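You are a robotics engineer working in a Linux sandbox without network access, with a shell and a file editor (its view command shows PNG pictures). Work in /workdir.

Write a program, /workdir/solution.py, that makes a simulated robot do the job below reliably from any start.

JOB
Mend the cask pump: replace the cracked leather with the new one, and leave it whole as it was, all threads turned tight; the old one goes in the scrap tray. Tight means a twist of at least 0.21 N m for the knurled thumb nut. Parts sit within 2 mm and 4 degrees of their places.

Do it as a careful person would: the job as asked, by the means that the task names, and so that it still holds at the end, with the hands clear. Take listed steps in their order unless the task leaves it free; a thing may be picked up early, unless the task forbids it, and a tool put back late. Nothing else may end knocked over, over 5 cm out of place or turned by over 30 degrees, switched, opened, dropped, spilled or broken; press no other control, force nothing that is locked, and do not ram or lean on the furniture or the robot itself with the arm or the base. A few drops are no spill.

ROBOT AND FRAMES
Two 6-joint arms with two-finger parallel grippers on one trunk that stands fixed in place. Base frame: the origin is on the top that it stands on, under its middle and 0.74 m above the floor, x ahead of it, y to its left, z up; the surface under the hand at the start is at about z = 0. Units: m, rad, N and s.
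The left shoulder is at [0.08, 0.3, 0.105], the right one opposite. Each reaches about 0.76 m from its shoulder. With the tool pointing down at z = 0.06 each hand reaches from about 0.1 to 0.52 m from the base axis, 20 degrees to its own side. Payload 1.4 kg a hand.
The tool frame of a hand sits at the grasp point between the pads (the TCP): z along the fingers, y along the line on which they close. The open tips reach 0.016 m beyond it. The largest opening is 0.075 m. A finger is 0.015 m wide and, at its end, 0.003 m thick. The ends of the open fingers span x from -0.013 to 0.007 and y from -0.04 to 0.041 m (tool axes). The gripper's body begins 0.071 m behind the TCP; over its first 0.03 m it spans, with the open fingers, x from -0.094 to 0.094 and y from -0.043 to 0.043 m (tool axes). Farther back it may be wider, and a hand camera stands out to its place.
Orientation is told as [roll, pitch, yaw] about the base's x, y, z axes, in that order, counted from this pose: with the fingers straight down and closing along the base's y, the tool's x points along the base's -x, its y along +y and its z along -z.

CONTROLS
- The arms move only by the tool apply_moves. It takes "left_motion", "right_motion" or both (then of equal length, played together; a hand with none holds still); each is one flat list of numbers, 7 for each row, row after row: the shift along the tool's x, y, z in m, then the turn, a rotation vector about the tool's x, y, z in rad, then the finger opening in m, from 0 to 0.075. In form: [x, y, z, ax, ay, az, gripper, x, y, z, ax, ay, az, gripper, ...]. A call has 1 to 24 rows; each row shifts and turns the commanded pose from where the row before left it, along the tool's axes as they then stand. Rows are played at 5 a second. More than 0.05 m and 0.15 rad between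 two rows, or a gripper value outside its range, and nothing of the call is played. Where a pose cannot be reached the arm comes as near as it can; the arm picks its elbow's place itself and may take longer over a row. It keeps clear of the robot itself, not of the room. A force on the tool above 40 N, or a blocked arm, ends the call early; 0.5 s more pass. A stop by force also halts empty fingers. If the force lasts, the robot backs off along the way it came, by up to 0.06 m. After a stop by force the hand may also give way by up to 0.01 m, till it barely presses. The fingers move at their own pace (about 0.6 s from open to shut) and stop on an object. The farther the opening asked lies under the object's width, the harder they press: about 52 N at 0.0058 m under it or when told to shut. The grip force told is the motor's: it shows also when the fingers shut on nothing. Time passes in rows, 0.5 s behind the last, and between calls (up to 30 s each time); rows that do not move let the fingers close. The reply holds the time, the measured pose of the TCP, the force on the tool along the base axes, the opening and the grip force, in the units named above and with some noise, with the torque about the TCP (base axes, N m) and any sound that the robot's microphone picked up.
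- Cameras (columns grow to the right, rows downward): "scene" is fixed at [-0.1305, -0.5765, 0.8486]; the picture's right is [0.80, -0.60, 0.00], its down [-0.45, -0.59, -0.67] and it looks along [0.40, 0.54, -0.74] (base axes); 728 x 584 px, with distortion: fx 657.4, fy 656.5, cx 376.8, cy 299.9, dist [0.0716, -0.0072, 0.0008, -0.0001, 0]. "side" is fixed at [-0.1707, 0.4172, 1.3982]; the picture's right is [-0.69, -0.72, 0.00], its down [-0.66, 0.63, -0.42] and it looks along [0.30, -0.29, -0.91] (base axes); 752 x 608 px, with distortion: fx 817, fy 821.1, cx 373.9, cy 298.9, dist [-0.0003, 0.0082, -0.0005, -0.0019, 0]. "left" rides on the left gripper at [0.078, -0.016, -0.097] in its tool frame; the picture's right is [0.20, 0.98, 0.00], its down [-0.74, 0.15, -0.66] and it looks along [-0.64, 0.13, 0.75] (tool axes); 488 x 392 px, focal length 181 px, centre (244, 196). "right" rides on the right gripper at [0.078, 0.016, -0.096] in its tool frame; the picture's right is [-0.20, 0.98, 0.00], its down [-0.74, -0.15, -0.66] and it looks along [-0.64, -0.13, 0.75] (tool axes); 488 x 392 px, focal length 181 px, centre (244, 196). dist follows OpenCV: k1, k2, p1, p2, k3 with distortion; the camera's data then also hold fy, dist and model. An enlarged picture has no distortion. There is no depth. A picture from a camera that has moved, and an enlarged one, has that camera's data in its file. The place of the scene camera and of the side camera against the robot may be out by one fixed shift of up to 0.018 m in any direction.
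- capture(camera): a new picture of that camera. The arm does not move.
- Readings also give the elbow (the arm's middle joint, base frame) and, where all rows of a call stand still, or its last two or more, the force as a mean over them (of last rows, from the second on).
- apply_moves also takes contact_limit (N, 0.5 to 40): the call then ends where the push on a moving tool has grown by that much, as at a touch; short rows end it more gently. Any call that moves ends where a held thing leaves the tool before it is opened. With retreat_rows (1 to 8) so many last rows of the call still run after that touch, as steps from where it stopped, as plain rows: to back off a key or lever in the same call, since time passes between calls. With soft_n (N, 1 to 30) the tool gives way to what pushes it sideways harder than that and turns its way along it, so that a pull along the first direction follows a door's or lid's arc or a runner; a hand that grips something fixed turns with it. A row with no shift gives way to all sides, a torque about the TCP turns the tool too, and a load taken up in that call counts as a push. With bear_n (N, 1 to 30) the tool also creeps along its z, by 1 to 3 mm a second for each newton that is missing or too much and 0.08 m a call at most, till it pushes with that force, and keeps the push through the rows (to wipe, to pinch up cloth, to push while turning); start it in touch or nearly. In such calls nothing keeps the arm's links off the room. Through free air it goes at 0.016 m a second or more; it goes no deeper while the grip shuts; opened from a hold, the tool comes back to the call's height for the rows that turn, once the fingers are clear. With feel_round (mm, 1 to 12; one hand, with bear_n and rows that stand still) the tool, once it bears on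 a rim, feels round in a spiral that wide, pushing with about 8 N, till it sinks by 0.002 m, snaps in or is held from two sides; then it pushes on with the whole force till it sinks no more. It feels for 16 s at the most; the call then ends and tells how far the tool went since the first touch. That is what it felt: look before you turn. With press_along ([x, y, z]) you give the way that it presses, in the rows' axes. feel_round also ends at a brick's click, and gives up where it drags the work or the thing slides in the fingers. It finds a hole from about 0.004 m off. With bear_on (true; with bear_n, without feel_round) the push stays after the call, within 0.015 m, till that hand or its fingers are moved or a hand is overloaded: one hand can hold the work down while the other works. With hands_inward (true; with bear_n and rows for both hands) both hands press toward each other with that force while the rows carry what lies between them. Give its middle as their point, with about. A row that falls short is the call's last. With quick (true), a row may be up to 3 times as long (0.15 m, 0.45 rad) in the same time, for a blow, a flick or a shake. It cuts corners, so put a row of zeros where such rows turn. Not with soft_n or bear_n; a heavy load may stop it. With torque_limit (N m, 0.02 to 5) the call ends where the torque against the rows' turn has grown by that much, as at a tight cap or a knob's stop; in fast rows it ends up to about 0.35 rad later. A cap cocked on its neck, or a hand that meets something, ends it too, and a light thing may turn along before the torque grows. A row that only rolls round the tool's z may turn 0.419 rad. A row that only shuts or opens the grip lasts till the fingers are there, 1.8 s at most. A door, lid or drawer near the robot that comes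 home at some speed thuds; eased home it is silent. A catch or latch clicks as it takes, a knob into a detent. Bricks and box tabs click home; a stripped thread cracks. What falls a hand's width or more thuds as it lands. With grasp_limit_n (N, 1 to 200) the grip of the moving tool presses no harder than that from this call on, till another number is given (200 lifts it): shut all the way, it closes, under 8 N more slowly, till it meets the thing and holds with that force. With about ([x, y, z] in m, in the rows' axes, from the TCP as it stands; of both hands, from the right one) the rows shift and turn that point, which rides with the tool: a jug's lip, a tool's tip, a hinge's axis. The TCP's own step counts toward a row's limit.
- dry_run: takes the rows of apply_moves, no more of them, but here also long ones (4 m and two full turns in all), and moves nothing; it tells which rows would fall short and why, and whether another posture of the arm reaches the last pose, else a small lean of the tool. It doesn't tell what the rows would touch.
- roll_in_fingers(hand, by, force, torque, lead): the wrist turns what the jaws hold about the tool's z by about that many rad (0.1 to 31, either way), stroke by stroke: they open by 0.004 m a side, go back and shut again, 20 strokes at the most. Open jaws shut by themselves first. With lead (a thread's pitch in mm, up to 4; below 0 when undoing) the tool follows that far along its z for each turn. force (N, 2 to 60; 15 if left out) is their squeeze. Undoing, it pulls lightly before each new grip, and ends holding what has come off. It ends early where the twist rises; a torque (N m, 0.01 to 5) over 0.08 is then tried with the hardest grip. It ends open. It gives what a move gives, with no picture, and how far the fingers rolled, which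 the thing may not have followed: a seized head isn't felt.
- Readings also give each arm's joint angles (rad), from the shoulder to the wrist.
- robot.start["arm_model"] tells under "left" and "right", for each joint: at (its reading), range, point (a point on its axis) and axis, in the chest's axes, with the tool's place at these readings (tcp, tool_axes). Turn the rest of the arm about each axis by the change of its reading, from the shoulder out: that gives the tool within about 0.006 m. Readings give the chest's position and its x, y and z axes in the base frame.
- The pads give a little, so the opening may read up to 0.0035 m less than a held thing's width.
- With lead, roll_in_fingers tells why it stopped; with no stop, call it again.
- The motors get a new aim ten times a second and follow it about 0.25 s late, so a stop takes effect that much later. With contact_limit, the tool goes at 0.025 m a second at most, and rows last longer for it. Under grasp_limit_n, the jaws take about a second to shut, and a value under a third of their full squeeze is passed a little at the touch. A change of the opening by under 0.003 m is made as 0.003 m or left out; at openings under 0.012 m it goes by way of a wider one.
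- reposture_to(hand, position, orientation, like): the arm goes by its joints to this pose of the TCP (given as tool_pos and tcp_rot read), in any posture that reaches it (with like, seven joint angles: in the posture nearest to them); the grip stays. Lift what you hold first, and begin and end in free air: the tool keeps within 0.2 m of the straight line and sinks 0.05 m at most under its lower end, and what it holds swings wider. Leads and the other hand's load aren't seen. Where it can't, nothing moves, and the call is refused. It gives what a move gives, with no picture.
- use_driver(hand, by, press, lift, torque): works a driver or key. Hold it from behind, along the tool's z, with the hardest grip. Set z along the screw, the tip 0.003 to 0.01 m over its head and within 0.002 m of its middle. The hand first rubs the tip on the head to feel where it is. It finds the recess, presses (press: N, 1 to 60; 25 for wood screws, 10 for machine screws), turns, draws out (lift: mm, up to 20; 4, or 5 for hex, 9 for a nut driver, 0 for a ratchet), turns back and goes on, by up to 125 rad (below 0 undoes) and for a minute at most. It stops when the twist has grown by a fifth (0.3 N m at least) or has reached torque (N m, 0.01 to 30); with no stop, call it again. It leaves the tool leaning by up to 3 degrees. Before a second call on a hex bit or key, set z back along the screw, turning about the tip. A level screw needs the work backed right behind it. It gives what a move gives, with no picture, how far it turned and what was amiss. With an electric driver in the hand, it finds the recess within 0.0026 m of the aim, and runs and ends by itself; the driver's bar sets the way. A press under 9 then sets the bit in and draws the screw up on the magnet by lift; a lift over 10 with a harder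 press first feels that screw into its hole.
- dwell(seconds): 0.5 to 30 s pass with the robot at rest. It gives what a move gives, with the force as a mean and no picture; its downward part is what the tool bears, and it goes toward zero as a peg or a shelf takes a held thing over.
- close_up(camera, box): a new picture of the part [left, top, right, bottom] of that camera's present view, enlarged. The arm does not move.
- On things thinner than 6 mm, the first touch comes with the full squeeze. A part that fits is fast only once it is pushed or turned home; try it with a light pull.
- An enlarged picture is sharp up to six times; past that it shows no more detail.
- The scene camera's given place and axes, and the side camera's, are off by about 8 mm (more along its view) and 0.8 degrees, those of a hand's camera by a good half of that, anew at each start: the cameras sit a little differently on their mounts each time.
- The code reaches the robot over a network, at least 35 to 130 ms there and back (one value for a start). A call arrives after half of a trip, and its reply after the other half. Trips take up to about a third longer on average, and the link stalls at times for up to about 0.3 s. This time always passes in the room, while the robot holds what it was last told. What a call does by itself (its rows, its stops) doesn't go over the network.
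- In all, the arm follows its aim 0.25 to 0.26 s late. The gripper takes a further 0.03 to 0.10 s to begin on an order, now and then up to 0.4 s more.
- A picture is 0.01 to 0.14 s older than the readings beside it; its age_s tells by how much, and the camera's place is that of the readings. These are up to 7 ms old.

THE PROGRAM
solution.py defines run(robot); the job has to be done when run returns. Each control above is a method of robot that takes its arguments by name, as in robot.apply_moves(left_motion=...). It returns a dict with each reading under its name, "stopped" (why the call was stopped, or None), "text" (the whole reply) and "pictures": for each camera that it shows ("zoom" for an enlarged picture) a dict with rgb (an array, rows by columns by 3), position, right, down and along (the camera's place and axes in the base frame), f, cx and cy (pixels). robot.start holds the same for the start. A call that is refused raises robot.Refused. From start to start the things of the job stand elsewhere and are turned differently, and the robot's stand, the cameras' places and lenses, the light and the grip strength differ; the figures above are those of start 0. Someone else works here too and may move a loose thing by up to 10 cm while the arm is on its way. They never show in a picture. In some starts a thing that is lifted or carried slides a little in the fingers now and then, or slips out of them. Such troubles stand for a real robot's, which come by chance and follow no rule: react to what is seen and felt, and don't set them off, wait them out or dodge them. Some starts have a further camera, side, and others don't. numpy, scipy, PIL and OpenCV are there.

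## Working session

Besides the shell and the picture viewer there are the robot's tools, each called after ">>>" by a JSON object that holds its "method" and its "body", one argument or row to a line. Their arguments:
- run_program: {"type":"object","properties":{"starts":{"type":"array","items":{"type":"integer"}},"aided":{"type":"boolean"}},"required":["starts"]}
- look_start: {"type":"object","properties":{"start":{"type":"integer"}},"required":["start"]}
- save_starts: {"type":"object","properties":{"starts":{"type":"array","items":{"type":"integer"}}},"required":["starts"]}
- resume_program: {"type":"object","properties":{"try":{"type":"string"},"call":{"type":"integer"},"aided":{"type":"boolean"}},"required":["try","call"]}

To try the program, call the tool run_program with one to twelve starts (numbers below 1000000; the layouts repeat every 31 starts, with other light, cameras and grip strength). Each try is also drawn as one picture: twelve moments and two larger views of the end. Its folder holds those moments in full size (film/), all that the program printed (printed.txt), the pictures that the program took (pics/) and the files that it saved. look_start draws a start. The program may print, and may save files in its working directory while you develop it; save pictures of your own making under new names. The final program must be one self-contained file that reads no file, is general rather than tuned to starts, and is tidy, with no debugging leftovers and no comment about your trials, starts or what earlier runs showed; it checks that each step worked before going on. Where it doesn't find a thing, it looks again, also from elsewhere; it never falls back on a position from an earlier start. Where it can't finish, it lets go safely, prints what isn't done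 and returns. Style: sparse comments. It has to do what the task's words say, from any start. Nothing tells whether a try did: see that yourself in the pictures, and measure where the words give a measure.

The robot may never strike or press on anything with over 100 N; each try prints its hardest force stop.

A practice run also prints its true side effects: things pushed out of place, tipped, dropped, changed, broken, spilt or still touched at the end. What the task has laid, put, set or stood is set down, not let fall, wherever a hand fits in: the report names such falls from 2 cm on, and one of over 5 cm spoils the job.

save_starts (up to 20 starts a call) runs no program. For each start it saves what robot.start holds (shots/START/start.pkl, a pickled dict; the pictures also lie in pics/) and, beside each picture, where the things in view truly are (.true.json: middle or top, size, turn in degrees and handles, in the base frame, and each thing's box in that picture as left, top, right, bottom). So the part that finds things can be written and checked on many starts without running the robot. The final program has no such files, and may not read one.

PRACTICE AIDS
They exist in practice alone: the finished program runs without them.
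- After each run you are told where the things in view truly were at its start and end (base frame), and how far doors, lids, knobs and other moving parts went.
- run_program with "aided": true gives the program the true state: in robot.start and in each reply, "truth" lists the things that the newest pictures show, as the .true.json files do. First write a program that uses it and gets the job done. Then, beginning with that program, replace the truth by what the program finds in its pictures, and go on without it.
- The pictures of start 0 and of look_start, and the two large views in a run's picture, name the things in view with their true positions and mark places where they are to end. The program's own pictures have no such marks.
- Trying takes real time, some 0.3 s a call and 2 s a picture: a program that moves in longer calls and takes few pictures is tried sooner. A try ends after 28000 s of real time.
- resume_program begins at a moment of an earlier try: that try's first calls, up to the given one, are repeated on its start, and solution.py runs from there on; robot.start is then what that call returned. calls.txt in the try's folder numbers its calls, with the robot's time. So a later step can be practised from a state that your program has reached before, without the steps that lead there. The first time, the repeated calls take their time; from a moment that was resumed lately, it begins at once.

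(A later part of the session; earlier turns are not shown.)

>>> {"method": "run_program", "body": {
  "starts": [12,0],
  "aided": true
}}

```text
start 12: the program ran to its end; ended at 1 s after 10 calls; force stops 0; side effects: none; picture: runs/003_start12/film.png
truly, at the start (base frame, m): new leather middle [0.226, 0.394, 0.01], turned -21.0 degrees; pump barrel middle [0.239, 0.15, 0.151], turned -90.0 degrees; knurled thumb nut middle [0.257, 0.214, 0.089], turned -90.0 degrees; knurled thumb nut middle [0.257, 0.086, 0.089], turned -90.0 degrees; scrap top [0.217, -0.12, 0.004], turned -90.0 degrees; scrap tray middle [0.217, -0.12, 0.011], turned -90.0 degrees; leaflet middle [0.458, 0.548, 0.133], turned -109.0 degrees
truly, at the end (base frame, m): new leather middle [0.226, 0.394, 0.01], turned -21.0 degrees; pump barrel middle [0.239, 0.15, 0.151], turned -90.0 degrees; knurled thumb nut middle [0.257, 0.214, 0.089], turned -90.0 degrees; knurled thumb nut middle [0.257, 0.086, 0.089], turned -90.0 degrees; scrap top [0.217, -0.12, 0.004], turned -90.0 degrees; scrap tray middle [0.217, -0.12, 0.011], turned -90.0 degrees; leaflet middle [0.458, 0.548, 0.133], turned -109.0 degrees
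['Refused', 'start']
[{'name': 'new leather', 'centre': [0.226, 0.394, 0.01], 'size': [0.058, 0.058, 0.02], 'yaw': -21.0, 'tilt': 0, 'foot_top_z': [0.0, 0.02]}, {'name': 'pump barrel', 'centre': [0.239, 0.15, 0.151], 'size': [0.154, 0.105, 0.152], 'yaw': -90.0, 'tilt': 0, 'foot_top_z': [0.075, 0.228]}, {'name': 'knurled thumb nut', 'centre': [0.257, 0.214, 0.089], 'size': [0.028, 0.028, 0.017], 'yaw': -90.0, 'tilt': 0, 'foot_top_z': [0.08, 0.097]}, {'name': 'knurled thumb nut', 'centre': [0.257, 0.086, 0.089], 'size': [0.028, 0.028, 0.017], 'yaw': -90.0, 'tilt': 0, 'foot_top_z': [0.08, 0.097]}, {'name': 'scrap', 'top': [0.217, -0.12, 0.004], 'size': [0.132, 0.102], 'yaw': -90.0}, {'name': 'scrap tray', 'centre': [0.217, -0.12, 0.011], 'size': [0.14, 0.11, 0.022], 'yaw': -90.0, 'tilt': 0, 'foot_top_z': [0.0, 0.022]}, {'name': 'leaflet', 'centre': [0.458, 0.548, 0.133], 'size': [0.42, 0.193, 0.265], 'yaw': -109.0, 'tilt': 0, 'foot_top_z': [0.0, 0.265]}]
scene new leather 8.83 times; it has an f, cx and cy of its own (581, 728, 3)
scene pump barrel 3.57 times; it has an f, cx and cy of its own (581, 728, 3)
scene knurled thumb nut 9.68 times; it has an f, cx and cy of its own (581, 728, 3)
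scene knurled thumb nut 10.57 times; it has an f, cx and cy of its own (581, 728, 3)
scene leaflet 1.71 times; it has an f, cx and cy of its own (581, 728, 3)
side new leather 12.17 times; it has an f, cx and cy of its own (605, 752, 3)
side pump barrel 4.06 times; it has an f, cx and cy of its own (605, 752, 3)
side knurled thumb nut 11.48 times; it has an f, cx and cy of its own (605, 752, 3)
side knurled thumb nut 11.48 times; it has an f, cx and cy of its own (605, 752, 3)
side leaflet 2.54 times; it has an f, cx and cy of its own (605, 752, 3)

start 0: the program ran to its end; ended at 2 s after 10 calls; force stops 0; side effects: none; picture: runs/003_start0/film.png
truly, at the start (base frame, m): new leather middle [0.154, 0.122, 0.01], turned -126.0 degrees; pump barrel middle [0.239, -0.05, 0.151], turned -90.0 degrees; knurled thumb nut middle [0.257, 0.014, 0.089], turned -90.0 degrees; knurled thumb nut middle [0.257, -0.114, 0.089], turned -90.0 degrees; scrap top [0.217, -0.32, 0.004], turned -90.0 degrees; leaflet middle [0.516, 0.344, 0.133], turned -82.0 degrees; scrap tray middle [0.217, -0.32, 0.011], turned -90.0 degrees
truly, at the end (base frame, m): new leather middle [0.154, 0.122, 0.01], turned -126.0 degrees; pump barrel middle [0.239, -0.05, 0.151], turned -90.0 degrees; knurled thumb nut middle [0.257, 0.014, 0.089], turned -90.0 degrees; knurled thumb nut middle [0.257, -0.114, 0.089], turned -90.0 degrees; scrap top [0.217, -0.32, 0.004], turned -90.0 degrees; leaflet middle [0.516, 0.344, 0.133], turned -82.0 degrees; scrap tray middle [0.217, -0.32, 0.011], turned -90.0 degrees
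['Refused', 'start']
[{'name': 'new leather', 'centre': [0.154, 0.122, 0.01], 'size': [0.058, 0.058, 0.02], 'yaw': -126.0, 'tilt': 0, 'foot_top_z': [0.0, 0.02]}, {'name': 'pump barrel', 'centre': [0.239, -0.05, 0.151], 'size': [0.154, 0.105, 0.152], 'yaw': -90.0, 'tilt': 0, 'foot_top_z': [0.075, 0.228]}, {'name': 'knurled thumb nut', 'centre': [0.257, 0.014, 0.089], 'size': [0.028, 0.028, 0.017], 'yaw': -90.0, 'tilt': 0, 'foot_top_z': [0.08, 0.097]}, {'name': 'knurled thumb nut', 'centre': [0.257, -0.114, 0.089], 'size': [0.028, 0.028, 0.017], 'yaw': -90.0, 'tilt': 0, 'foot_top_z': [0.08, 0.097]}, {'name': 'scrap', 'top': [0.217, -0.32, 0.004], 'size': [0.132, 0.102], 'yaw': -90.0}, {'name': 'leaflet', 'centre': [0.516, 0.344, 0.133], 'size': [0.42, 0.193, 0.265], 'yaw': -82.0, 'tilt': 0, 'foot_top_z': [0.0, 0.265]}, {'name': 'scrap tray', 'centre': [0.217, -0.32, 0.011], 'size': [0.14, 0.11, 0.022], 'yaw': -90.0, 'tilt': 0, 'foot_top_z': [0.0, 0.022]}]
scene new leather 9.86 times; it has an f, cx and cy of its own (581, 728, 3)
scene pump barrel 3.09 times; it has an f, cx and cy of its own (581, 728, 3)
scene knurled thumb nut 9.21 times; it has an f, cx and cy of its own (581, 728, 3)
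scene knurled thumb nut 8.54 times; it has an f, cx and cy of its own (581, 728, 3)
scene leaflet 2.62 times; it has an f, cx and cy of its own (581, 728, 3)
side new leather 10.86 times; it has an f, cx and cy of its own (605, 752, 3)
side pump barrel 3.78 times; it has an f, cx and cy of its own (605, 752, 3)
side knurled thumb nut 10.67 times; it has an f, cx and cy of its own (605, 752, 3)
side knurled thumb nut 10.86 times; it has an f, cx and cy of its own (605, 752, 3)
side leaflet 2.33 times; it has an f, cx and cy of its own (605, 752, 3)
```

```bash
cd /workdir; ls -R runs/003_start12; cat runs/003_start12/calls.txt; cat > dev/mont.py <<'E'
import sys,cv2,numpy as np
# usage: mont.py out cols width files...
out,cols,w=sys.argv[1],int(sys.argv[2]),int(sys.argv[3])
ims=[]
for f in sys.argv[4:]:
    im=cv2.imread(f); h=int(w*0.8)
    im=cv2.resize(im,(w,h),interpolation=cv2.INTER_AREA if im.shape[1]>w else cv2.INTER_CUBIC)
    lab='/'.join(f.replace('runs/','').replace('pics/','').split('/')[-2:])[:-4]
    cv2.putText(im,lab,(3,14),0,0.45,(0,255,255),1); ims.append(im)
while len(ims)%cols: ims.append(ims[0]*0)
cv2.imwrite(out,np.vstack([np.hstack(ims[i:i+cols]) for i in range(0,len(ims),cols)]))
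E
python3 dev/mont.py dev/m.png 3 660 $(ls runs/003_start12/pics/*zoom*.png | sed -n '1p;2p;3p;5p;7p;10p')
```

```text
runs/003_start12:
calls.txt
film
film.png
pics
printed.txt
solution.py

runs/003_start12/film:
00_0s.png
01_0s.png
02_0s.png
03_0s.png
04_0s.png
05_0s.png
06_1s.png
07_1s.png
08_1s.png
09_1s.png
10_1s.png
11_1s.png

runs/003_start12/pics:
000_left.json
000_left.png
000_right.json
000_right.png
000_scene.json
000_scene.png
000_side.json
000_side.png
001_zoom.json
001_zoom.png
002_zoom.json
002_zoom.png
003_zoom.json
003_zoom.png
004_zoom.json
004_zoom.png
005_zoom.json
005_zoom.png
006_zoom.json
006_zoom.png
007_zoom.json
007_zoom.png
008_zoom.json
008_zoom.png
009_zoom.json
009_zoom.png
010_zoom.json
010_zoom.png
1 0.1 s close_up
2 0.1 s close_up
3 0.2 s close_up
4 0.3 s close_up
5 0.4 s close_up
6 0.5 s close_up
7 0.5 s close_up
8 0.6 s close_up
9 0.7 s close_up
10 0.8 s close_up
```

View /workdir/dev/m.png

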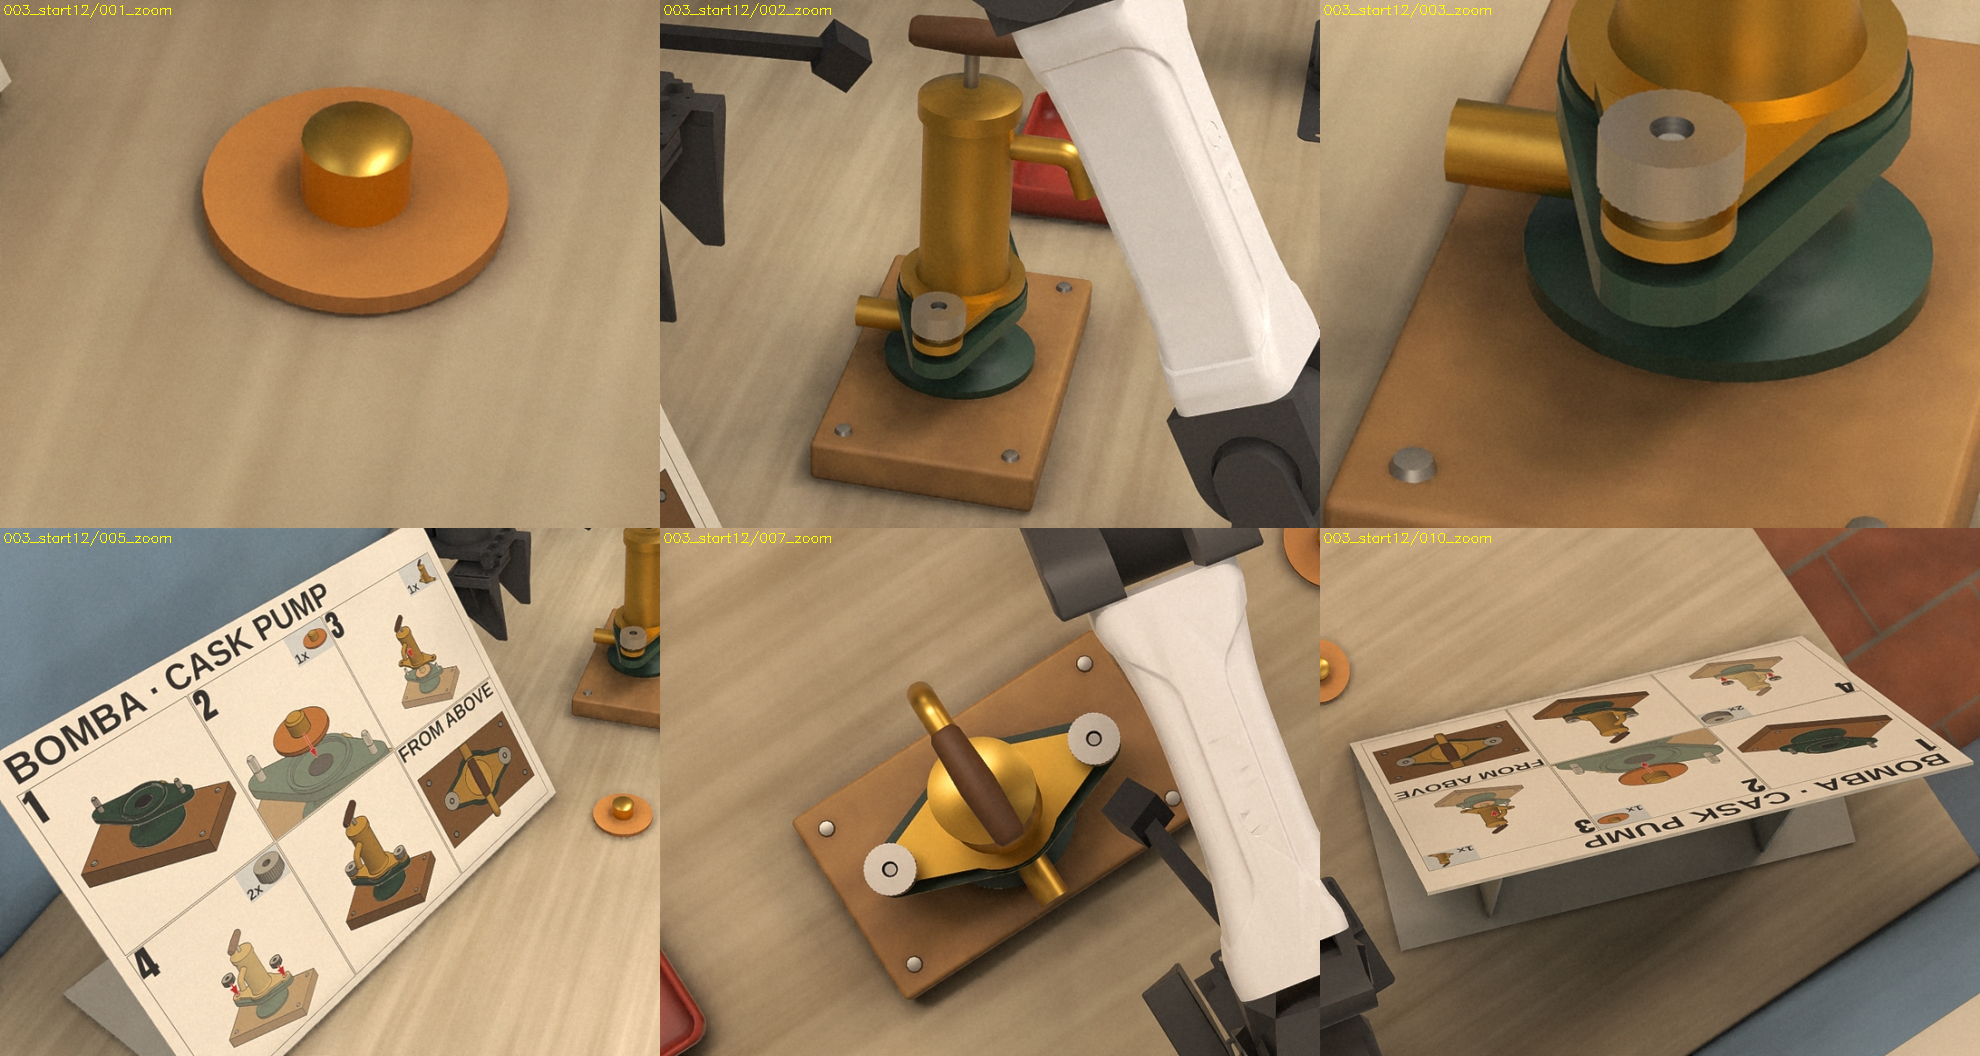

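```bash
cd /workdir; cat > dev/kin0.py <<'E'
import pickle,numpy as np
from scipy.spatial.transform import Rotation as Rot
np.set_printoptions(precision=4,suppress=True,linewidth=150)
def fk(m,q):
    R=np.eye(3);t=np.zeros(3);P=[];A=[]
    for i in range(7):
        a=np.array(m['axis'][i]);p=np.array(m['point'][i])
        P.append(R@p+t);A.append(R@a)
        if i==2: continue
        Ri=Rot.from_rotvec(a/np.linalg.norm(a)*(q[i]-m['at'][i])).as_matrix()
        t=t+R@(p-Ri@p);R=R@Ri
    return R@np.array(m['tcp'])+t,R@np.array(m['tool_axes']).T,np.array(P),np.array(A)
for s in (0,5):
  d=pickle.load(open(f'shots/{s}/start.pkl','rb'))
  for h in ('left','right'):
    p,R,P,A=fk(d['arm_model'][h],[0,0,0,np.pi/2,0,np.pi/2,0])
    print(h,p);print(R);print(np.c_[P,A])
for s in range(31):
  d=pickle.load(open(f'shots/{s}/start.pkl','rb'))
  o=[]
  for h in ('left','right'):
    R=Rot.from_euler('xyz',d[h+'_tcp_rot']).as_matrix()@np.diag([-1,1,-1.])
    c=d['pictures'][h]
    o+= [np.array(d[h+'_tool_pos']),R.T@(c['position']-d[h+'_tool_pos']),R.T@c['along']]
  if s%4==0: print(s,*o)
E
python3 dev/kin0.py
cat > solution.py <<'E'
import numpy as np, cv2, pickle
from scipy.spatial.transform import Rotation as Rot
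D=np.diag([-1,1,-1.])
def run(robot):
    log=[]
    def proj(p,P):
        d=np.array(P)-p['position']
        z=d@p['along']
        return p['cx']+p['f']*(d@p['right'])/z, p['cy']+p['f']*(d@p['down'])/z, p['f']/z
    def zoom(cam,c,r):
        p=robot.start['pictures'][cam]
        u,v,s=proj(p,c);h,w=p['rgb'].shape[:2]
        return robot.close_up(camera=cam,box=[int(max(0,u-r*s)),int(max(0,v-r*s)),int(min(w,u+r*s)),int(min(h,v+r*s))])
    h='right'
    p=np.array(robot.start[h+'_tool_pos']);R=Rot.from_euler('xyz',robot.start[h+'_tcp_rot']).as_matrix()@D
    def go(p2,R2,g):
        nonlocal p,R
        rv=Rot.from_matrix(R.T@R2).as_rotvec()
        n=int(max(np.linalg.norm(p2-p)/0.03,np.linalg.norm(rv)/0.14,1))+1
        rows=[]
        dp=(p2-p)/n
        for i in range(n):
            rows.append(list(R.T@dp)+list(rv/n)+[g]);R=R@Rot.from_rotvec(rv/n).as_matrix()
        p=p2
        rows+= [[0]*6+[g]]*2
        for i in range(0,len(rows),24): r=robot.apply_moves(**{h+'_motion':[float(x) for x in np.ravel(rows[i:i+24])]})
        print(np.round(p,4),np.round(Rot.from_matrix(R@D).as_euler('xyz'),3),r[h+'_tool_pos'],r[h+'_tcp_rot'],r[h+'_wrist_force'],r[h+'_torque'],r['stopped'],list(r['pictures']))
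        return r
    cam=robot.start['pictures']['scene']
    P=np.array([0.42,-0.2,0.12])
    for yaw in (0,0.8,1.6,0,-0.8,-1.6):
        r=go(P,Rot.from_euler('z',yaw).as_matrix()@D,0.036)
        for c in ('scene','side'):
            log.append(zoom(c,P+R@[-0.02,0,-0.09],0.15))
    print(r['text'])
    log.append(robot.capture(camera='right'))
    print(log[-1]['text'],list(log[-1]))
    log.append(robot.close_up(camera='right',box=[183,120,305,218]))
    print(log[-1]['text'],list(log[-1]),{k:v for k,v in log[-1]['pictures']['zoom'].items() if k!='rgb'})
    pickle.dump(log,open('log.pkl','wb'))
E
```

```text
left [0.5653 0.2999 0.2801]
[[ 0.      0.0002  1.    ]
 [-0.      1.     -0.0001]
 [-1.     -0.      0.    ]]
[[ 0.06    0.3    -0.0409  0.      0.     -1.    ]
 [ 0.08    0.3     0.      0.0001  1.      0.    ]
 [ 0.08    0.3     0.      0.      0.      0.    ]
 [ 0.08    0.3     0.264   0.0001  1.      0.    ]
 [ 0.325   0.3     0.3241  0.0001  1.      0.    ]
 [ 0.399   0.3     0.3636 -0.      0.      1.    ]
 [ 0.4343  0.3     0.3241 -1.      0.0001 -0.    ]]
right [ 0.5653 -0.3     0.28  ]
[[-0.0001  0.0001  1.    ]
 [ 0.      1.     -0.    ]
 [-1.      0.0001 -0.    ]]
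[[ 0.06   -0.3    -0.0409  0.      0.      1.    ]
 [ 0.08   -0.2999 -0.      0.      1.      0.    ]
 [ 0.08   -0.2999  0.      0.      0.      0.    ]
 [ 0.0799 -0.3     0.264   0.      1.     -0.    ]
 [ 0.325  -0.3     0.324   0.      1.     -0.    ]
 [ 0.399  -0.3     0.3635 -0.0001 -0.     -1.    ]
 [ 0.4343 -0.3     0.324   1.     -0.     -0.    ]]
left [0.5653 0.3    0.2802]
[[ 0.0001 -0.      1.    ]
 [-0.0001  1.     -0.    ]
 [-1.     -0.0001  0.0001]]
[[ 0.06    0.3    -0.0409  0.      0.     -1.    ]
 [ 0.08    0.3     0.     -0.      1.      0.    ]
 [ 0.08    0.3     0.      0.      0.      0.    ]
 [ 0.08    0.3     0.2641 -0.      1.      0.    ]
 [ 0.325   0.3     0.3241 -0.      1.     -0.    ]
 [ 0.399   0.3     0.3636 -0.0001 -0.      1.    ]
 [ 0.4343  0.3     0.3241 -1.      0.     -0.0001]]
right [ 0.5653 -0.3001  0.28  ]
[[ 0.      0.0001  1.    ]
 [-0.      1.     -0.0001]
 [-1.     -0.0001  0.0001]]
[[ 0.06   -0.3    -0.0409  0.      0.      1.    ]
 [ 0.08   -0.2999 -0.      0.      1.      0.    ]
 [ 0.08   -0.2999 -0.      0.      0.      0.    ]
 [ 0.08   -0.2999  0.2641  0.      1.      0.    ]
 [ 0.325  -0.3     0.324   0.      1.      0.    ]
 [ 0.399  -0.3     0.3634  0.     -0.     -1.    ]
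 [ 0.4344 -0.3001  0.324   1.     -0.0001  0.0001]]
0 [0.397  0.293  0.1124] [ 0.0783 -0.0169 -0.0973] [-0.6414  0.134   0.7554] [ 0.3982 -0.2929  0.1212] [ 0.0775  0.0158 -0.0975] [-0.6413 -0.1334  0.7556]
4 [0.3985 0.2928 0.1126] [ 0.0787 -0.0161 -0.0971] [-0.6433  0.1337  0.7539] [ 0.3985 -0.2941  0.1214] [ 0.0786  0.0164 -0.0974] [-0.6433 -0.1342  0.7538]
8 [0.3977 0.294  0.1129] [ 0.0776 -0.0165 -0.0972] [-0.6409  0.1324  0.756 ] [ 0.3994 -0.2934  0.1213] [ 0.0778  0.0165 -0.0976] [-0.642  -0.1346  0.7548]
12 [0.3886 0.2209 0.1126] [ 0.0773 -0.0165 -0.0974] [-0.6423  0.1331  0.7548] [ 0.3982 -0.2937  0.1211] [ 0.0778  0.0161 -0.0976] [-0.643  -0.1315  0.7545]
16 [0.3986 0.2927 0.1128] [ 0.0778 -0.0159 -0.097 ] [-0.6411  0.1335  0.7558] [ 0.3987 -0.2928  0.1213] [ 0.0781  0.0166 -0.0971] [-0.6424 -0.1333  0.7548]
20 [0.3984 0.2928 0.1123] [ 0.079  -0.0163 -0.0971] [-0.6431  0.1321  0.7543] [ 0.3988 -0.2937  0.1214] [ 0.0788  0.0157 -0.0971] [-0.643  -0.1346  0.754 ]
24 [0.3983 0.2928 0.1127] [ 0.0777 -0.0156 -0.0972] [-0.642   0.1339  0.7549] [ 0.3989 -0.2936  0.1213] [ 0.0784  0.0169 -0.0975] [-0.6428 -0.1325  0.7543]
28 [0.3976 0.2927 0.1077] [ 0.0789 -0.0159 -0.097 ] [-0.6431  0.1345  0.7539] [ 0.3984 -0.2932  0.1207] [ 0.0786  0.0163 -0.0978] [-0.6425 -0.1325  0.7547]
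```

>>> {"method": "run_program", "body": {
  "starts": [13],
  "aided": true
}}

```text
start 13: the program ran to its end; ended at 16 s after 20 calls; force stops 0; side effects: none; picture: runs/004_start13/film.png
truly, at the start (base frame, m): new leather middle [0.344, 0.205, 0.01], turned 42.0 degrees; pump barrel middle [0.289, 0.05, 0.151], turned -90.0 degrees; knurled thumb nut middle [0.307, 0.114, 0.089], turned -90.0 degrees; knurled thumb nut middle [0.307, -0.014, 0.089], turned -90.0 degrees; scrap top [0.267, -0.22, 0.004], turned -90.0 degrees; leaflet middle [0.51, 0.365, 0.133], turned -87.0 degrees; scrap tray middle [0.267, -0.22, 0.011], turned -90.0 degrees
truly, at the end (base frame, m): new leather middle [0.344, 0.205, 0.01], turned 42.0 degrees; pump barrel middle [0.289, 0.05, 0.151], turned -90.0 degrees; knurled thumb nut middle [0.307, 0.114, 0.089], turned -90.0 degrees; knurled thumb nut middle [0.307, -0.014, 0.089], turned -90.0 degrees; scrap top [0.267, -0.22, 0.004], turned -90.0 degrees; leaflet middle [0.51, 0.365, 0.133], turned -87.0 degrees; scrap tray middle [0.267, -0.22, 0.011], turned -90.0 degrees
[ 0.42 -0.2   0.12] [ 0.  0. -0.] [0.4188, -0.2001, 0.1221] [0.016, -0.011, 0.012] [-3.2, -0.7, -0.7] [0.02, 0.0, 0.05] None []
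[ 0.42 -0.2   0.12] [0.  0.  0.8] [0.4229, -0.2, 0.1213] [0.004, -0.017, 0.775] [1.7, 0.5, 1.1] [0.02, -0.02, -0.05] None []
[ 0.42 -0.2   0.12] [0.  0.  1.6] [0.4189, -0.2004, 0.1149] [0.034, 0.002, 1.574] [3.2, 2.0, 1.6] [0.02, 0.04, -0.05] None []
[ 0.42 -0.2   0.12] [0. 0. 0.] [0.4202, -0.1969, 0.1228] [0.013, -0.014, 0.019] [-0.7, 0.0, -0.1] [0.02, -0.01, 0.04] None []
[ 0.42 -0.2   0.12] [ 0.   0.  -0.8] [0.4179, -0.1966, 0.1137] [-0.021, 0.024, -0.78] [2.0, 0.8, 0.8] [0.01, 0.05, 0.01] None []
[ 0.42 -0.2   0.12] [ 0.   0.  -1.6] [0.4184, -0.1963, 0.1149] [-0.026, 0.003, -1.581] [2.0, 0.5, 0.4] [0.04, 0.03, -0.02] None []
t: 14.9
left_tool_pos: [0.3976, 0.2936, 0.1128]
left_tcp_rot: [-0.01, 0.009, 0.007]
left_wrist_force: [0.3, 0.2, -0.3]
left_mean force: [0.22, 0.27, -0.4]
left_torque: [-0.01, 0.01, -0.01]
left_grip_width: 0.075
left_finger_force: 0.1
left_joint angles: [0.01, 0.436, 0.0, 1.342, 1.374, 1.559, 0.019]
left_elbow: [0.192, 0.2991, 0.3442]
right_tool_pos: [0.4184, -0.1963, 0.1149]
right_tcp_rot: [-0.026, 0.003, -1.581]
right_wrist_force: [2.0, 0.5, 0.4]
right_mean force: [2.36, 0.85, 1.09]
right_torque: [0.04, 0.03, -0.02]
right_grip_width: 0.036
right_finger_force: 0.0
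right_joint angles: [0.161, 0.375, 0.0, 1.421, 1.372, 1.562, 1.742]
right_elbow: [0.1749, -0.2809, 0.351]
right joints allow a turn about the tool's z of: [0.175, -4.014]
chest position: [0.0001, -0.0001, 0.1049]
chest axes: [[1.0, 0.0, 0.0], [0.0, 1.0, 0.0], [0.0, 0.0, 1.0]]
taken ['stopped', 'text', 'taken', 'truth', 'pictures']
4.00 times; it has an f, cx and cy of its own ['stopped', 'text', '4.00 times; it has an f, cx and cy of its own', 'truth', 'pictures'] {'position': array([ 0.4384, -0.1186,  0.2123]), 'right': array([ 0.9763, -0.2149, -0.0249]), 'down': array([-0.1461, -0.7394,  0.6573]), 'along': array([-0.1597, -0.6381, -0.7533]), 'f': 722.6, 'cx': 244.0, 'cy': 304.0, 'age_s': 0.041}
```

```bash
cd /workdir; ls runs/004_start13/pics/*.png; python3 dev/mont.py dev/m.png 3 660 $(ls runs/004_start13/pics/*zoom*.png | sed -n '1p;3p;5p;9p;11p;12p')
```

```text
runs/004_start13/pics/000_left.png
runs/004_start13/pics/000_right.png
runs/004_start13/pics/000_scene.png
runs/004_start13/pics/000_side.png
runs/004_start13/pics/002_zoom.png
runs/004_start13/pics/003_zoom.png
runs/004_start13/pics/005_zoom.png
runs/004_start13/pics/006_zoom.png
runs/004_start13/pics/009_zoom.png
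runs/004_start13/pics/010_zoom.png
runs/004_start13/pics/012_zoom.png
runs/004_start13/pics/013_zoom.png
runs/004_start13/pics/016_zoom.png
runs/004_start13/pics/017_zoom.png
runs/004_start13/pics/019_zoom.png
runs/004_start13/pics/020_zoom.png
runs/004_start13/pics/021_right.png
runs/004_start13/pics/022_zoom.png
```

View /workdir/dev/m.png

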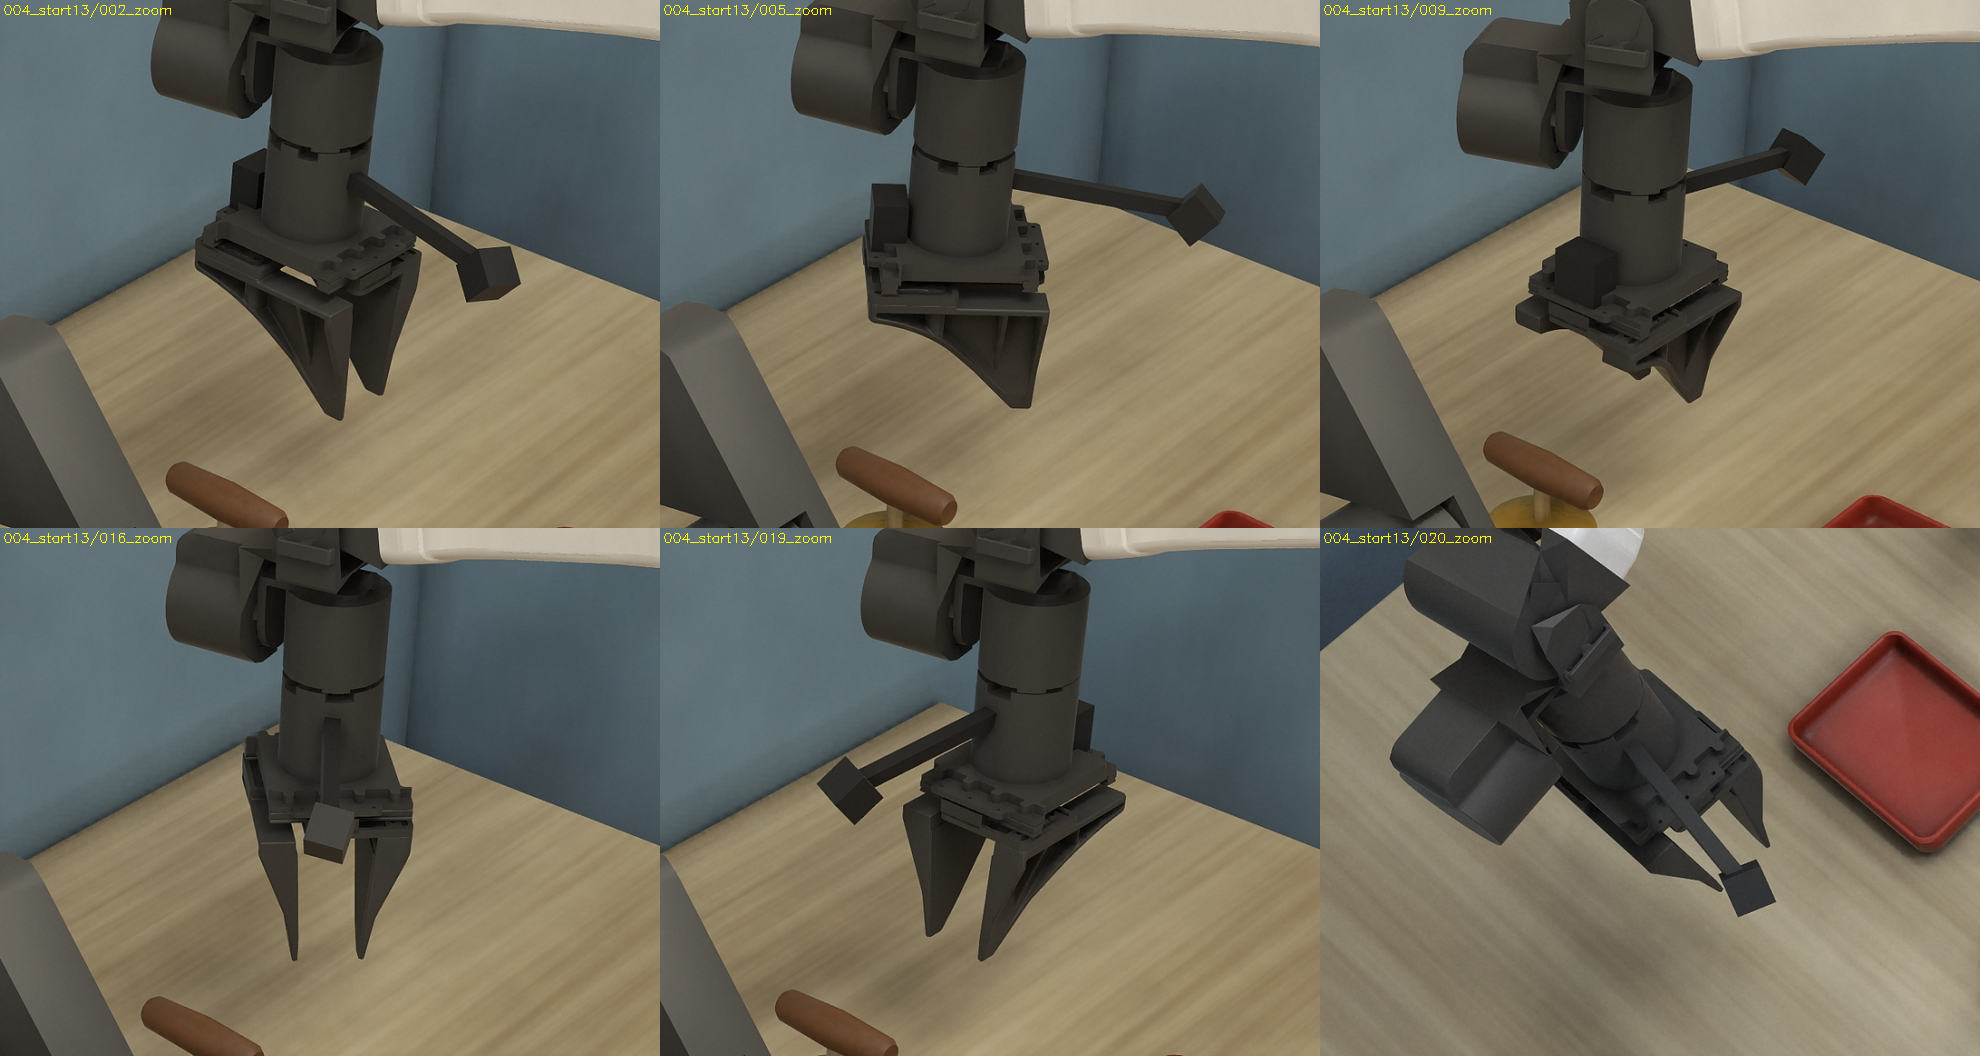

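```bash
cd /workdir; cat > dev/base0.py <<'E'
import numpy as np, cv2, pickle, time
from scipy.spatial.transform import Rotation as Rot
np.set_printoptions(precision=4,suppress=True,linewidth=170)
DOWN=np.diag([-1,1,-1.])
def rot(v): return cv2.Rodrigues(np.asarray(v,float))[0]
def rotvec(R): return Rot.from_matrix(R).as_rotvec()
def pose(R=None,p=(0,0,0)):
    T=np.eye(4)
    if R is not None: T[:3,:3]=R
    T[:3,3]=p
    return T
def inv(T): return pose(T[:3,:3].T,-T[:3,:3].T@T[:3,3])
def unit(v): return np.asarray(v,float)/np.linalg.norm(v)
JP=np.array([[0,0,0.064],[0.02,0,0.105],[0.02,0,0.369],[0.265,0,0.429],[0.339,0,0.4686],[0.3743,0,0.429]])
Q0=np.array([0,0,np.pi/2,0,np.pi/2,0])
LO=np.array([-2.58309,-1.53589,0.03491,-1.53589,0.03491,-2.05949]);HI=np.array([3.01942,2.05949,3.05433,1.53589,3.10669,2.05949])
class Chain:
    def __init__(s,hand):
        k=1 if hand=='left' else -1
        s.base=np.array([0.06,0.3*k,0])
        s.P=JP+s.base
        s.A=np.array([[0,0,-k],[0,1,0],[0,1,0],[0,1,0],[0,0,k],[-k,0,0.]])
        s.T0=pose(np.array([[0,0,1],[0,1,0],[-1,0,0.]]),s.base+[0.5053,0,0.385])
    def fk(s,q,full=False):
        T=np.eye(4);P=[];A=[]
        for p,a,d in zip(s.P,s.A,q-Q0):
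            P.append(T[:3,:3]@p+T[:3,3]);A.append(T[:3,:3]@a)
            R=rot(a*d);T=T@pose(R,p-R@p)
        T=T@s.T0
        if not full: return T
        P=np.array(P);A=np.array(A)
        return T,np.vstack([np.cross(A,T[:3,3]-P).T,A.T]),P
    def ik(s,T,q):
        q=np.array(q,float)
        for _ in range(40):
            F,J,_=s.fk(q,True)
            e=np.r_[T[:3,3]-F[:3,3],rotvec(T[:3,:3]@F[:3,:3].T)]
            if np.abs(e).max()<1e-6: return q
            d=np.linalg.solve(J.T@J+1e-6*np.eye(6),J.T@e)
            q+=d*min(1,0.4/np.abs(d).max())
        return None
class Arm:
    def __init__(s,robot,h):
        s.robot=robot;s.h=h;s.ch=Chain(h);s.read(robot.start);s.cmd=s.T.copy();s.g=0.075
    def read(s,r):
        s.r=r;h=s.h
        s.T=pose(Rot.from_euler('xyz',r[h+'_tcp_rot']).as_matrix()@DOWN,r[h+'_tool_pos'])
        s.q=np.delete(r[h+'_joint angles'],2);s.F=np.array(r[h+'_wrist_force']);s.M=np.array(r[h+'_torque']);s.w=r[h+'_grip_width']
    def go(s,T,g=None,still=1,v=0.03,w=0.14,**kw):
        if g is not None: s.g=g
        rv=rotvec(s.cmd[:3,:3].T@T[:3,:3]);dp=T[:3,3]-s.cmd[:3,3]
        n=int(max(np.linalg.norm(dp)/v,np.linalg.norm(rv)/w))+1
        R=s.cmd[:3,:3];rows=[]
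        for i in range(n):
            rows.append(list(R.T@dp/n)+list(rv/n)+[s.g]);R=R@rot(rv/n)
        rows+=[[0]*6+[s.g]]*still
        s.cmd=T.copy()
        for i in range(0,len(rows),24):
            s.read(s.robot.apply_moves(**{s.h+'_motion':[float(x) for x in np.ravel(rows[i:i+24])]},**kw))
            if s.r['stopped']: print('STOP',s.r['stopped']);break
        return s.r
def campose(p): return pose(np.c_[p['right'],p['down'],p['along']],p['position'])
def proj(p,P):
    d=np.array(P)-p['position'];z=d@p['along']
    return p['cx']+p['f']*(d@p['right'])/z, p['cy']+p['f']*(d@p['down'])/z, p['f']/z
def thing(r,name): return [t for t in r['truth'] if t['name']==name]
E
cat dev/base0.py > solution.py; cat >> solution.py <<'E'
def run(robot):
    a=Arm(robot,'right');log=[]
    print(robot.dry_run(right_motion=[0,0,0,0,0,0,0.075])['text'])
    print(robot.dry_run(right_motion=[-0.5,0,0,0,0,0,0.075])['text'])
    T=pose(DOWN,[0.38,-0.28,0.12])
    r=robot.reposture_to(hand='right',position=[0.38,-0.28,0.12],orientation=[0,0,0]);print(r['text'])
    a.read(r);a.cmd=T
    def rec(tag):
        qc=a.ch.ik(a.cmd,a.q);qm=a.ch.ik(a.T,a.q)
        log.append((tag,a.r['t'],qc,qm,a.q,a.F,a.M))
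    rec('rep')
    q0=a.ch.ik(T,a.q)
    for d in [0.05,0.052,0.054,0.056,0.06,0.05,0.04,0.03,0.02,0.01,0,-0.01,-0.02,-0.05,-0.051,-0.052,-0.053,-0.054]:
        a.go(a.ch.fk(q0+d*np.array([1,1,-1,1,1,1])));rec(d)
    for i in range(4):
        a.read(robot.dwell(seconds=5));rec('dwell')
    for d in [0,0.001,0.002,0.003,0.004,0.005,0.006,0.007]:
        a.go(a.ch.fk(q0+d*np.array([1,1,-1,1,1,1])));rec(d)
    for l in log: print(l[0],l[1],np.round((l[3]-q0)*1000,1),np.round((l[2]-l[3])*1000,1),l[5],l[6])
    print(np.std([l[3]-l[4] for l in log],0),np.mean([l[3]-l[4] for l in log],0))
E
```

```text
(no output)
```

>>> {"method": "run_program", "body": {
  "starts": [13],
  "aided": true
}}

```text
start 13: the program ran to its end; ended at 49 s after 33 calls; force stops 0; side effects: none; picture: runs/005_start13/film.png
truly, at the start (base frame, m): new leather middle [0.344, 0.205, 0.01], turned 42.0 degrees; pump barrel middle [0.289, 0.05, 0.151], turned -90.0 degrees; knurled thumb nut middle [0.307, 0.114, 0.089], turned -90.0 degrees; knurled thumb nut middle [0.307, -0.014, 0.089], turned -90.0 degrees; scrap top [0.267, -0.22, 0.004], turned -90.0 degrees; leaflet middle [0.51, 0.365, 0.133], turned -87.0 degrees; scrap tray middle [0.267, -0.22, 0.011], turned -90.0 degrees
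truly, at the end (base frame, m): new leather middle [0.344, 0.205, 0.01], turned 42.0 degrees; pump barrel middle [0.289, 0.05, 0.151], turned -90.0 degrees; knurled thumb nut middle [0.307, 0.114, 0.089], turned -90.0 degrees; knurled thumb nut middle [0.307, -0.014, 0.089], turned -90.0 degrees; scrap top [0.267, -0.22, 0.004], turned -90.0 degrees; leaflet middle [0.51, 0.365, 0.133], turned -87.0 degrees; scrap tray middle [0.267, -0.22, 0.011], turned -90.0 degrees
  13.1] [ -9.1 -29.6  21.7 -19.3 -17.2 -13.1] [2.1 0.3 0.5] [-0.01  0.02 -0.04]
-0.01 12.9 [ -1.1  21.2 -13.8  11.9   4.8   6.9] [ -8.9 -31.2  23.8 -21.9 -14.8 -16.9] [2.9 0.4 1.2] [-0.01  0.03 -0.04]
-0.02 13.8 [-9.6  9.9  0.8 -3.7 -1.4 -4.6] [-10.4 -29.9  19.2 -16.3 -18.6 -15.4] [2.3 0.5 1.3] [ 0.    0.04 -0.05]
-0.05 14.8 [-40.8 -27.4  34.8 -34.1 -34.5 -35.8] [ -9.2 -22.6  15.2 -15.9 -15.5 -14.2] [ 3.3  0.1 -0.1] [ 0.01  0.04 -0.05]
-0.051 15.8 [-42.4 -28.1  35.6 -36.1 -38.6 -39.4] [ -8.6 -22.9  15.4 -14.9 -12.4 -11.6] [ 1.8 -0.5  1.9] [ 0.    0.   -0.04]
-0.052 16.8 [-42.4 -28.5  36.5 -36.6 -38.6 -39.4] [ -9.6 -23.5  15.5 -15.4 -13.4 -12.6] [1.6 0.3 0.9] [-0.02  0.04 -0.04]
-0.053 17.8 [-42.7 -28.1  36.  -36.5 -38.6 -39.7] [-10.3 -24.9  17.  -16.5 -14.4 -13.3] [ 2.1 -0.4  0.4] [-0.04  0.03 -0.03]
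-0.054 18.8 [-44.6 -28.9  38.7 -38.3 -38.6 -41.6] [ -9.4 -25.1  15.3 -15.7 -15.4 -12.4] [2.2 0.7 1.1] [ 0.    0.06 -0.01]
dwell 24.4 [-45.6 -30.2  40.8 -39.1 -38.6 -40.6] [ -8.4 -23.8  13.2 -14.9 -15.4 -13.4] [ 3.  -0.2 -0.1] [-0.02  0.05  0.  ]
dwell 30.0 [-46.8 -31.5  42.5 -39.5 -38.6 -41.8] [ -7.2 -22.5  11.5 -14.5 -15.4 -12.2] [2.1 0.7 0.7] [ 0.    0.03 -0.01]
dwell 35.5 [-47.3 -32.7  44.1 -39.9 -38.6 -42.3] [ -6.7 -21.3   9.9 -14.1 -15.4 -11.7] [2.2 0.  1.1] [-0.03  0.01 -0.05]
dwell 41.1 [-48.1 -33.5  45.2 -40.2 -38.6 -41.1] [ -5.9 -20.5   8.8 -13.8 -15.4 -12.9] [2.  1.2 0.5] [-0.04  0.05 -0.06]
0 42.1 [ -6.3 -21.3  22.  -17.3 -18.4 -20.3] [  6.3  21.3 -22.   17.3  18.4  20.3] [-2.8  0.3 -1.4] [ 0.02 -0.03  0.02]
0.001 43.1 [ -6.1 -20.2  20.3 -14.8 -16.5 -18.1] [  7.1  21.2 -21.3  15.8  17.5  19.1] [-2.7 -0.9 -0.3] [ 0.04 -0.03  0.05]
0.002 44.1 [ -5.9 -19.7  19.8 -14.7 -16.5 -17.9] [  7.9  21.7 -21.8  16.7  18.5  19.9] [-2.7  0.1 -0.8] [ 0.03 -0.04  0.05]
0.003 45.1 [ -4.5 -15.3  16.1  -8.3 -11.7 -13.5] [  7.5  18.3 -19.1  11.3  14.7  16.5] [-2.  -1.2 -1.2] [ 0.01 -0.05  0.02]
0.004 46.1 [ -2.  -14.3  14.7  -7.8  -8.7  -9. ] [  6.   18.3 -18.7  11.8  12.7  13. ] [-1.9 -0.8 -0.7] [ 0.02 -0.03  0.02]
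0.005 47.0 [ -2.  -15.5  15.9  -9.9  -8.6  -9. ] [  7.   20.5 -20.9  14.9  13.6  14. ] [-1.4 -0.4 -0.6] [0.03 0.01 0.01]
0.006 48.0 [ -2.5 -17.1  18.6 -10.9  -8.6  -9.5] [  8.5  23.1 -24.6  16.9  14.6  15.5] [-0.9 -0.5  0.6] [ 0.01 -0.01  0.01]
0.007 49.0 [ -2.2 -16.7  18.  -10.7  -8.6  -9.2] [  9.2  23.7 -25.   17.7  15.6  16.2] [-1.5 -0.5 -1. ] [ 0.02 -0.01  0.02]
[0.0007 0.001  0.0016 0.0011 0.0011 0.0009] [ 0.0002  0.0005 -0.     -0.0001 -0.0003 -0.    ]
```

```bash
cd /workdir; head -42 runs/005_start13/printed.txt | grep -v "^left"
```

```text
every row is in reach
right hand would fall short: row 1 (row 1: joint 4 at its end (1 is at the shoulder); short by 0.456 m and 0.0 rad; no clear posture reaches the last pose from here)
t: 1.1
right_tool_pos: [0.3788, -0.2803, 0.1162]
right_tcp_rot: [0.012, 0.038, 0.015]
right_wrist_force: [3.2, -0.8, 1.6]
right_torque: [0.0, 0.02, 0.07]
right_grip_width: 0.075
right_finger_force: 0.0
right_joint angles: [0.051, 0.391, 0.0, 1.398, 1.391, 1.559, 0.035]
right_elbow: [0.1801, -0.294, 0.349]
chest position: [0.0001, -0.0001, 0.1049]
chest axes: [[1.0, 0.0, 0.0], [0.0, 1.0, 0.0], [0.0, 0.0, 1.0]]
rep 1.1 [ -4.9  31.5 -21.   27.1 -13.3 -19.9] [  4.9 -31.5  21.  -27.1  13.3  19.9] [ 3.2 -0.8  1.6] [0.   0.02 0.07]
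0.05 2.0 [ 46.4  30.6 -23.6  31.2  33.7  34.4] [  3.6  19.4 -26.4  18.8  16.3  15.6] [-2.1 -1.5 -2. ] [ 0.04 -0.07  0.01]
0.052 3.0 [ 46.3  31.2 -24.4  31.6  35.6  37.3] [  5.7  20.8 -27.6  20.4  16.4  14.7] [-2.  -0.9 -1.3] [0.05 0.01 0.04]
0.054 4.0 [ 47.5  33.9 -27.7  36.2  43.   43.6] [  6.5  20.1 -26.3  17.8  11.   10.4] [-2.2 -0.5 -1.5] [ 0.03 -0.01  0.04]
0.056 5.0 [ 47.8  34.4 -28.3  36.4  43.   43.8] [  8.2  21.6 -27.7  19.6  13.   12.2] [-2.2 -0.6 -1.3] [ 0.03 -0.01  0.04]
0.06 6.0 [ 47.8  34.8 -29.3  37.   43.   43.8] [ 12.2  25.2 -30.7  23.   17.   16.2] [-2.5 -0.9 -1.2] [ 0.03 -0.01  0.03]
0.05 7.0 [ 46.5  34.6 -30.3  38.   42.1  42.5] [  3.5  15.4 -19.7  12.    7.9   7.5] [-1.5  0.2 -1.3] [ 0.01 -0.04 -0.02]
0.04 7.9 [ 42.3  33.3 -28.5  35.4  41.3  42.3] [ -2.3   6.7 -11.5   4.6  -1.3  -2.3] [-2.5  0.3 -0.6] [-0.01  0.01  0.02]
0.03 8.9 [ 39.1  33.2 -29.3  35.3  40.4  41.1] [ -9.1  -3.2  -0.7  -5.3 -10.4 -11.1] [-1.6  0.8  0.1] [ 0.02  0.   -0.07]
0.02 9.9 [ 23.2  30.5 -25.5  30.9  32.   31.2] [ -3.2 -10.5   5.5 -10.9 -12.  -11.2] [ 0.7  0.3 -0.4] [-0.04  0.01 -0.03]
0.01 10.9 [ 17.9  30.9 -23.9  24.1  25.7  22.9] [ -7.9 -20.9  13.9 -14.1 -15.7 -12.9] [2.1 0.7 1.4] [-0.03  0.   -0.02]
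0 11.9 [  9.1  29.6 -21.7  19.3  17.2  13.1] [ -9.1 -29.6  21.7 -19.3 -17.2 -13.1] [2.1 0.3 0.5] [-0.01  0.02 -0.04]
-0.01 12.9 [ -1.1  21.2 -13.8  11.9   4.8   6.9] [ -8.9 -31.2  23.8 -21.9 -14.8 -16.9] [2.9 0.4 1.2] [-0.01  0.03 -0.04]
-0.02 13.8 [-9.6  9.9  0.8 -3.7 -1.4 -4.6] [-10.4 -29.9  19.2 -16.3 -18.6 -15.4] [2.3 0.5 1.3] [ 0.    0.04 -0.05]
-0.05 14.8 [-40.8 -27.4  34.8 -34.1 -34.5 -35.8] [ -9.2 -22.6  15.2 -15.9 -15.5 -14.2] [ 3.3  0.1 -0.1] [ 0.01  0.04 -0.05]
-0.051 15.8 [-42.4 -28.1  35.6 -36.1 -38.6 -39.4] [ -8.6 -22.9  15.4 -14.9 -12.4 -11.6] [ 1.8 -0.5  1.9] [ 0.    0.   -0.04]
-0.052 16.8 [-42.4 -28.5  36.5 -36.6 -38.6 -39.4] [ -9.6 -23.5  15.5 -15.4 -13.4 -12.6] [1.6 0.3 0.9] [-0.02  0.04 -0.04]
-0.053 17.8 [-42.7 -28.1  36.  -36.5 -38.6 -39.7] [-10.3 -24.9  17.  -16.5 -14.4 -13.3] [ 2.1 -0.4  0.4] [-0.04  0.03 -0.03]
-0.054 18.8 [-44.6 -28.9  38.7 -38.3 -38.6 -41.6] [ -9.4 -25.1  15.3 -15.7 -15.4 -12.4] [2.2 0.7 1.1] [ 0.    0.06 -0.01]
dwell 24.4 [-45.6 -30.2  40.8 -39.1 -38.6 -40.6] [ -8.4 -23.8  13.2 -14.9 -15.4 -13.4] [ 3.  -0.2 -0.1] [-0.02  0.05  0.  ]
dwell 30.0 [-46.8 -31.5  42.5 -39.5 -38.6 -41.8] [ -7.2 -22.5  11.5 -14.5 -15.4 -12.2] [2.1 0.7 0.7] [ 0.    0.03 -0.01]
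```

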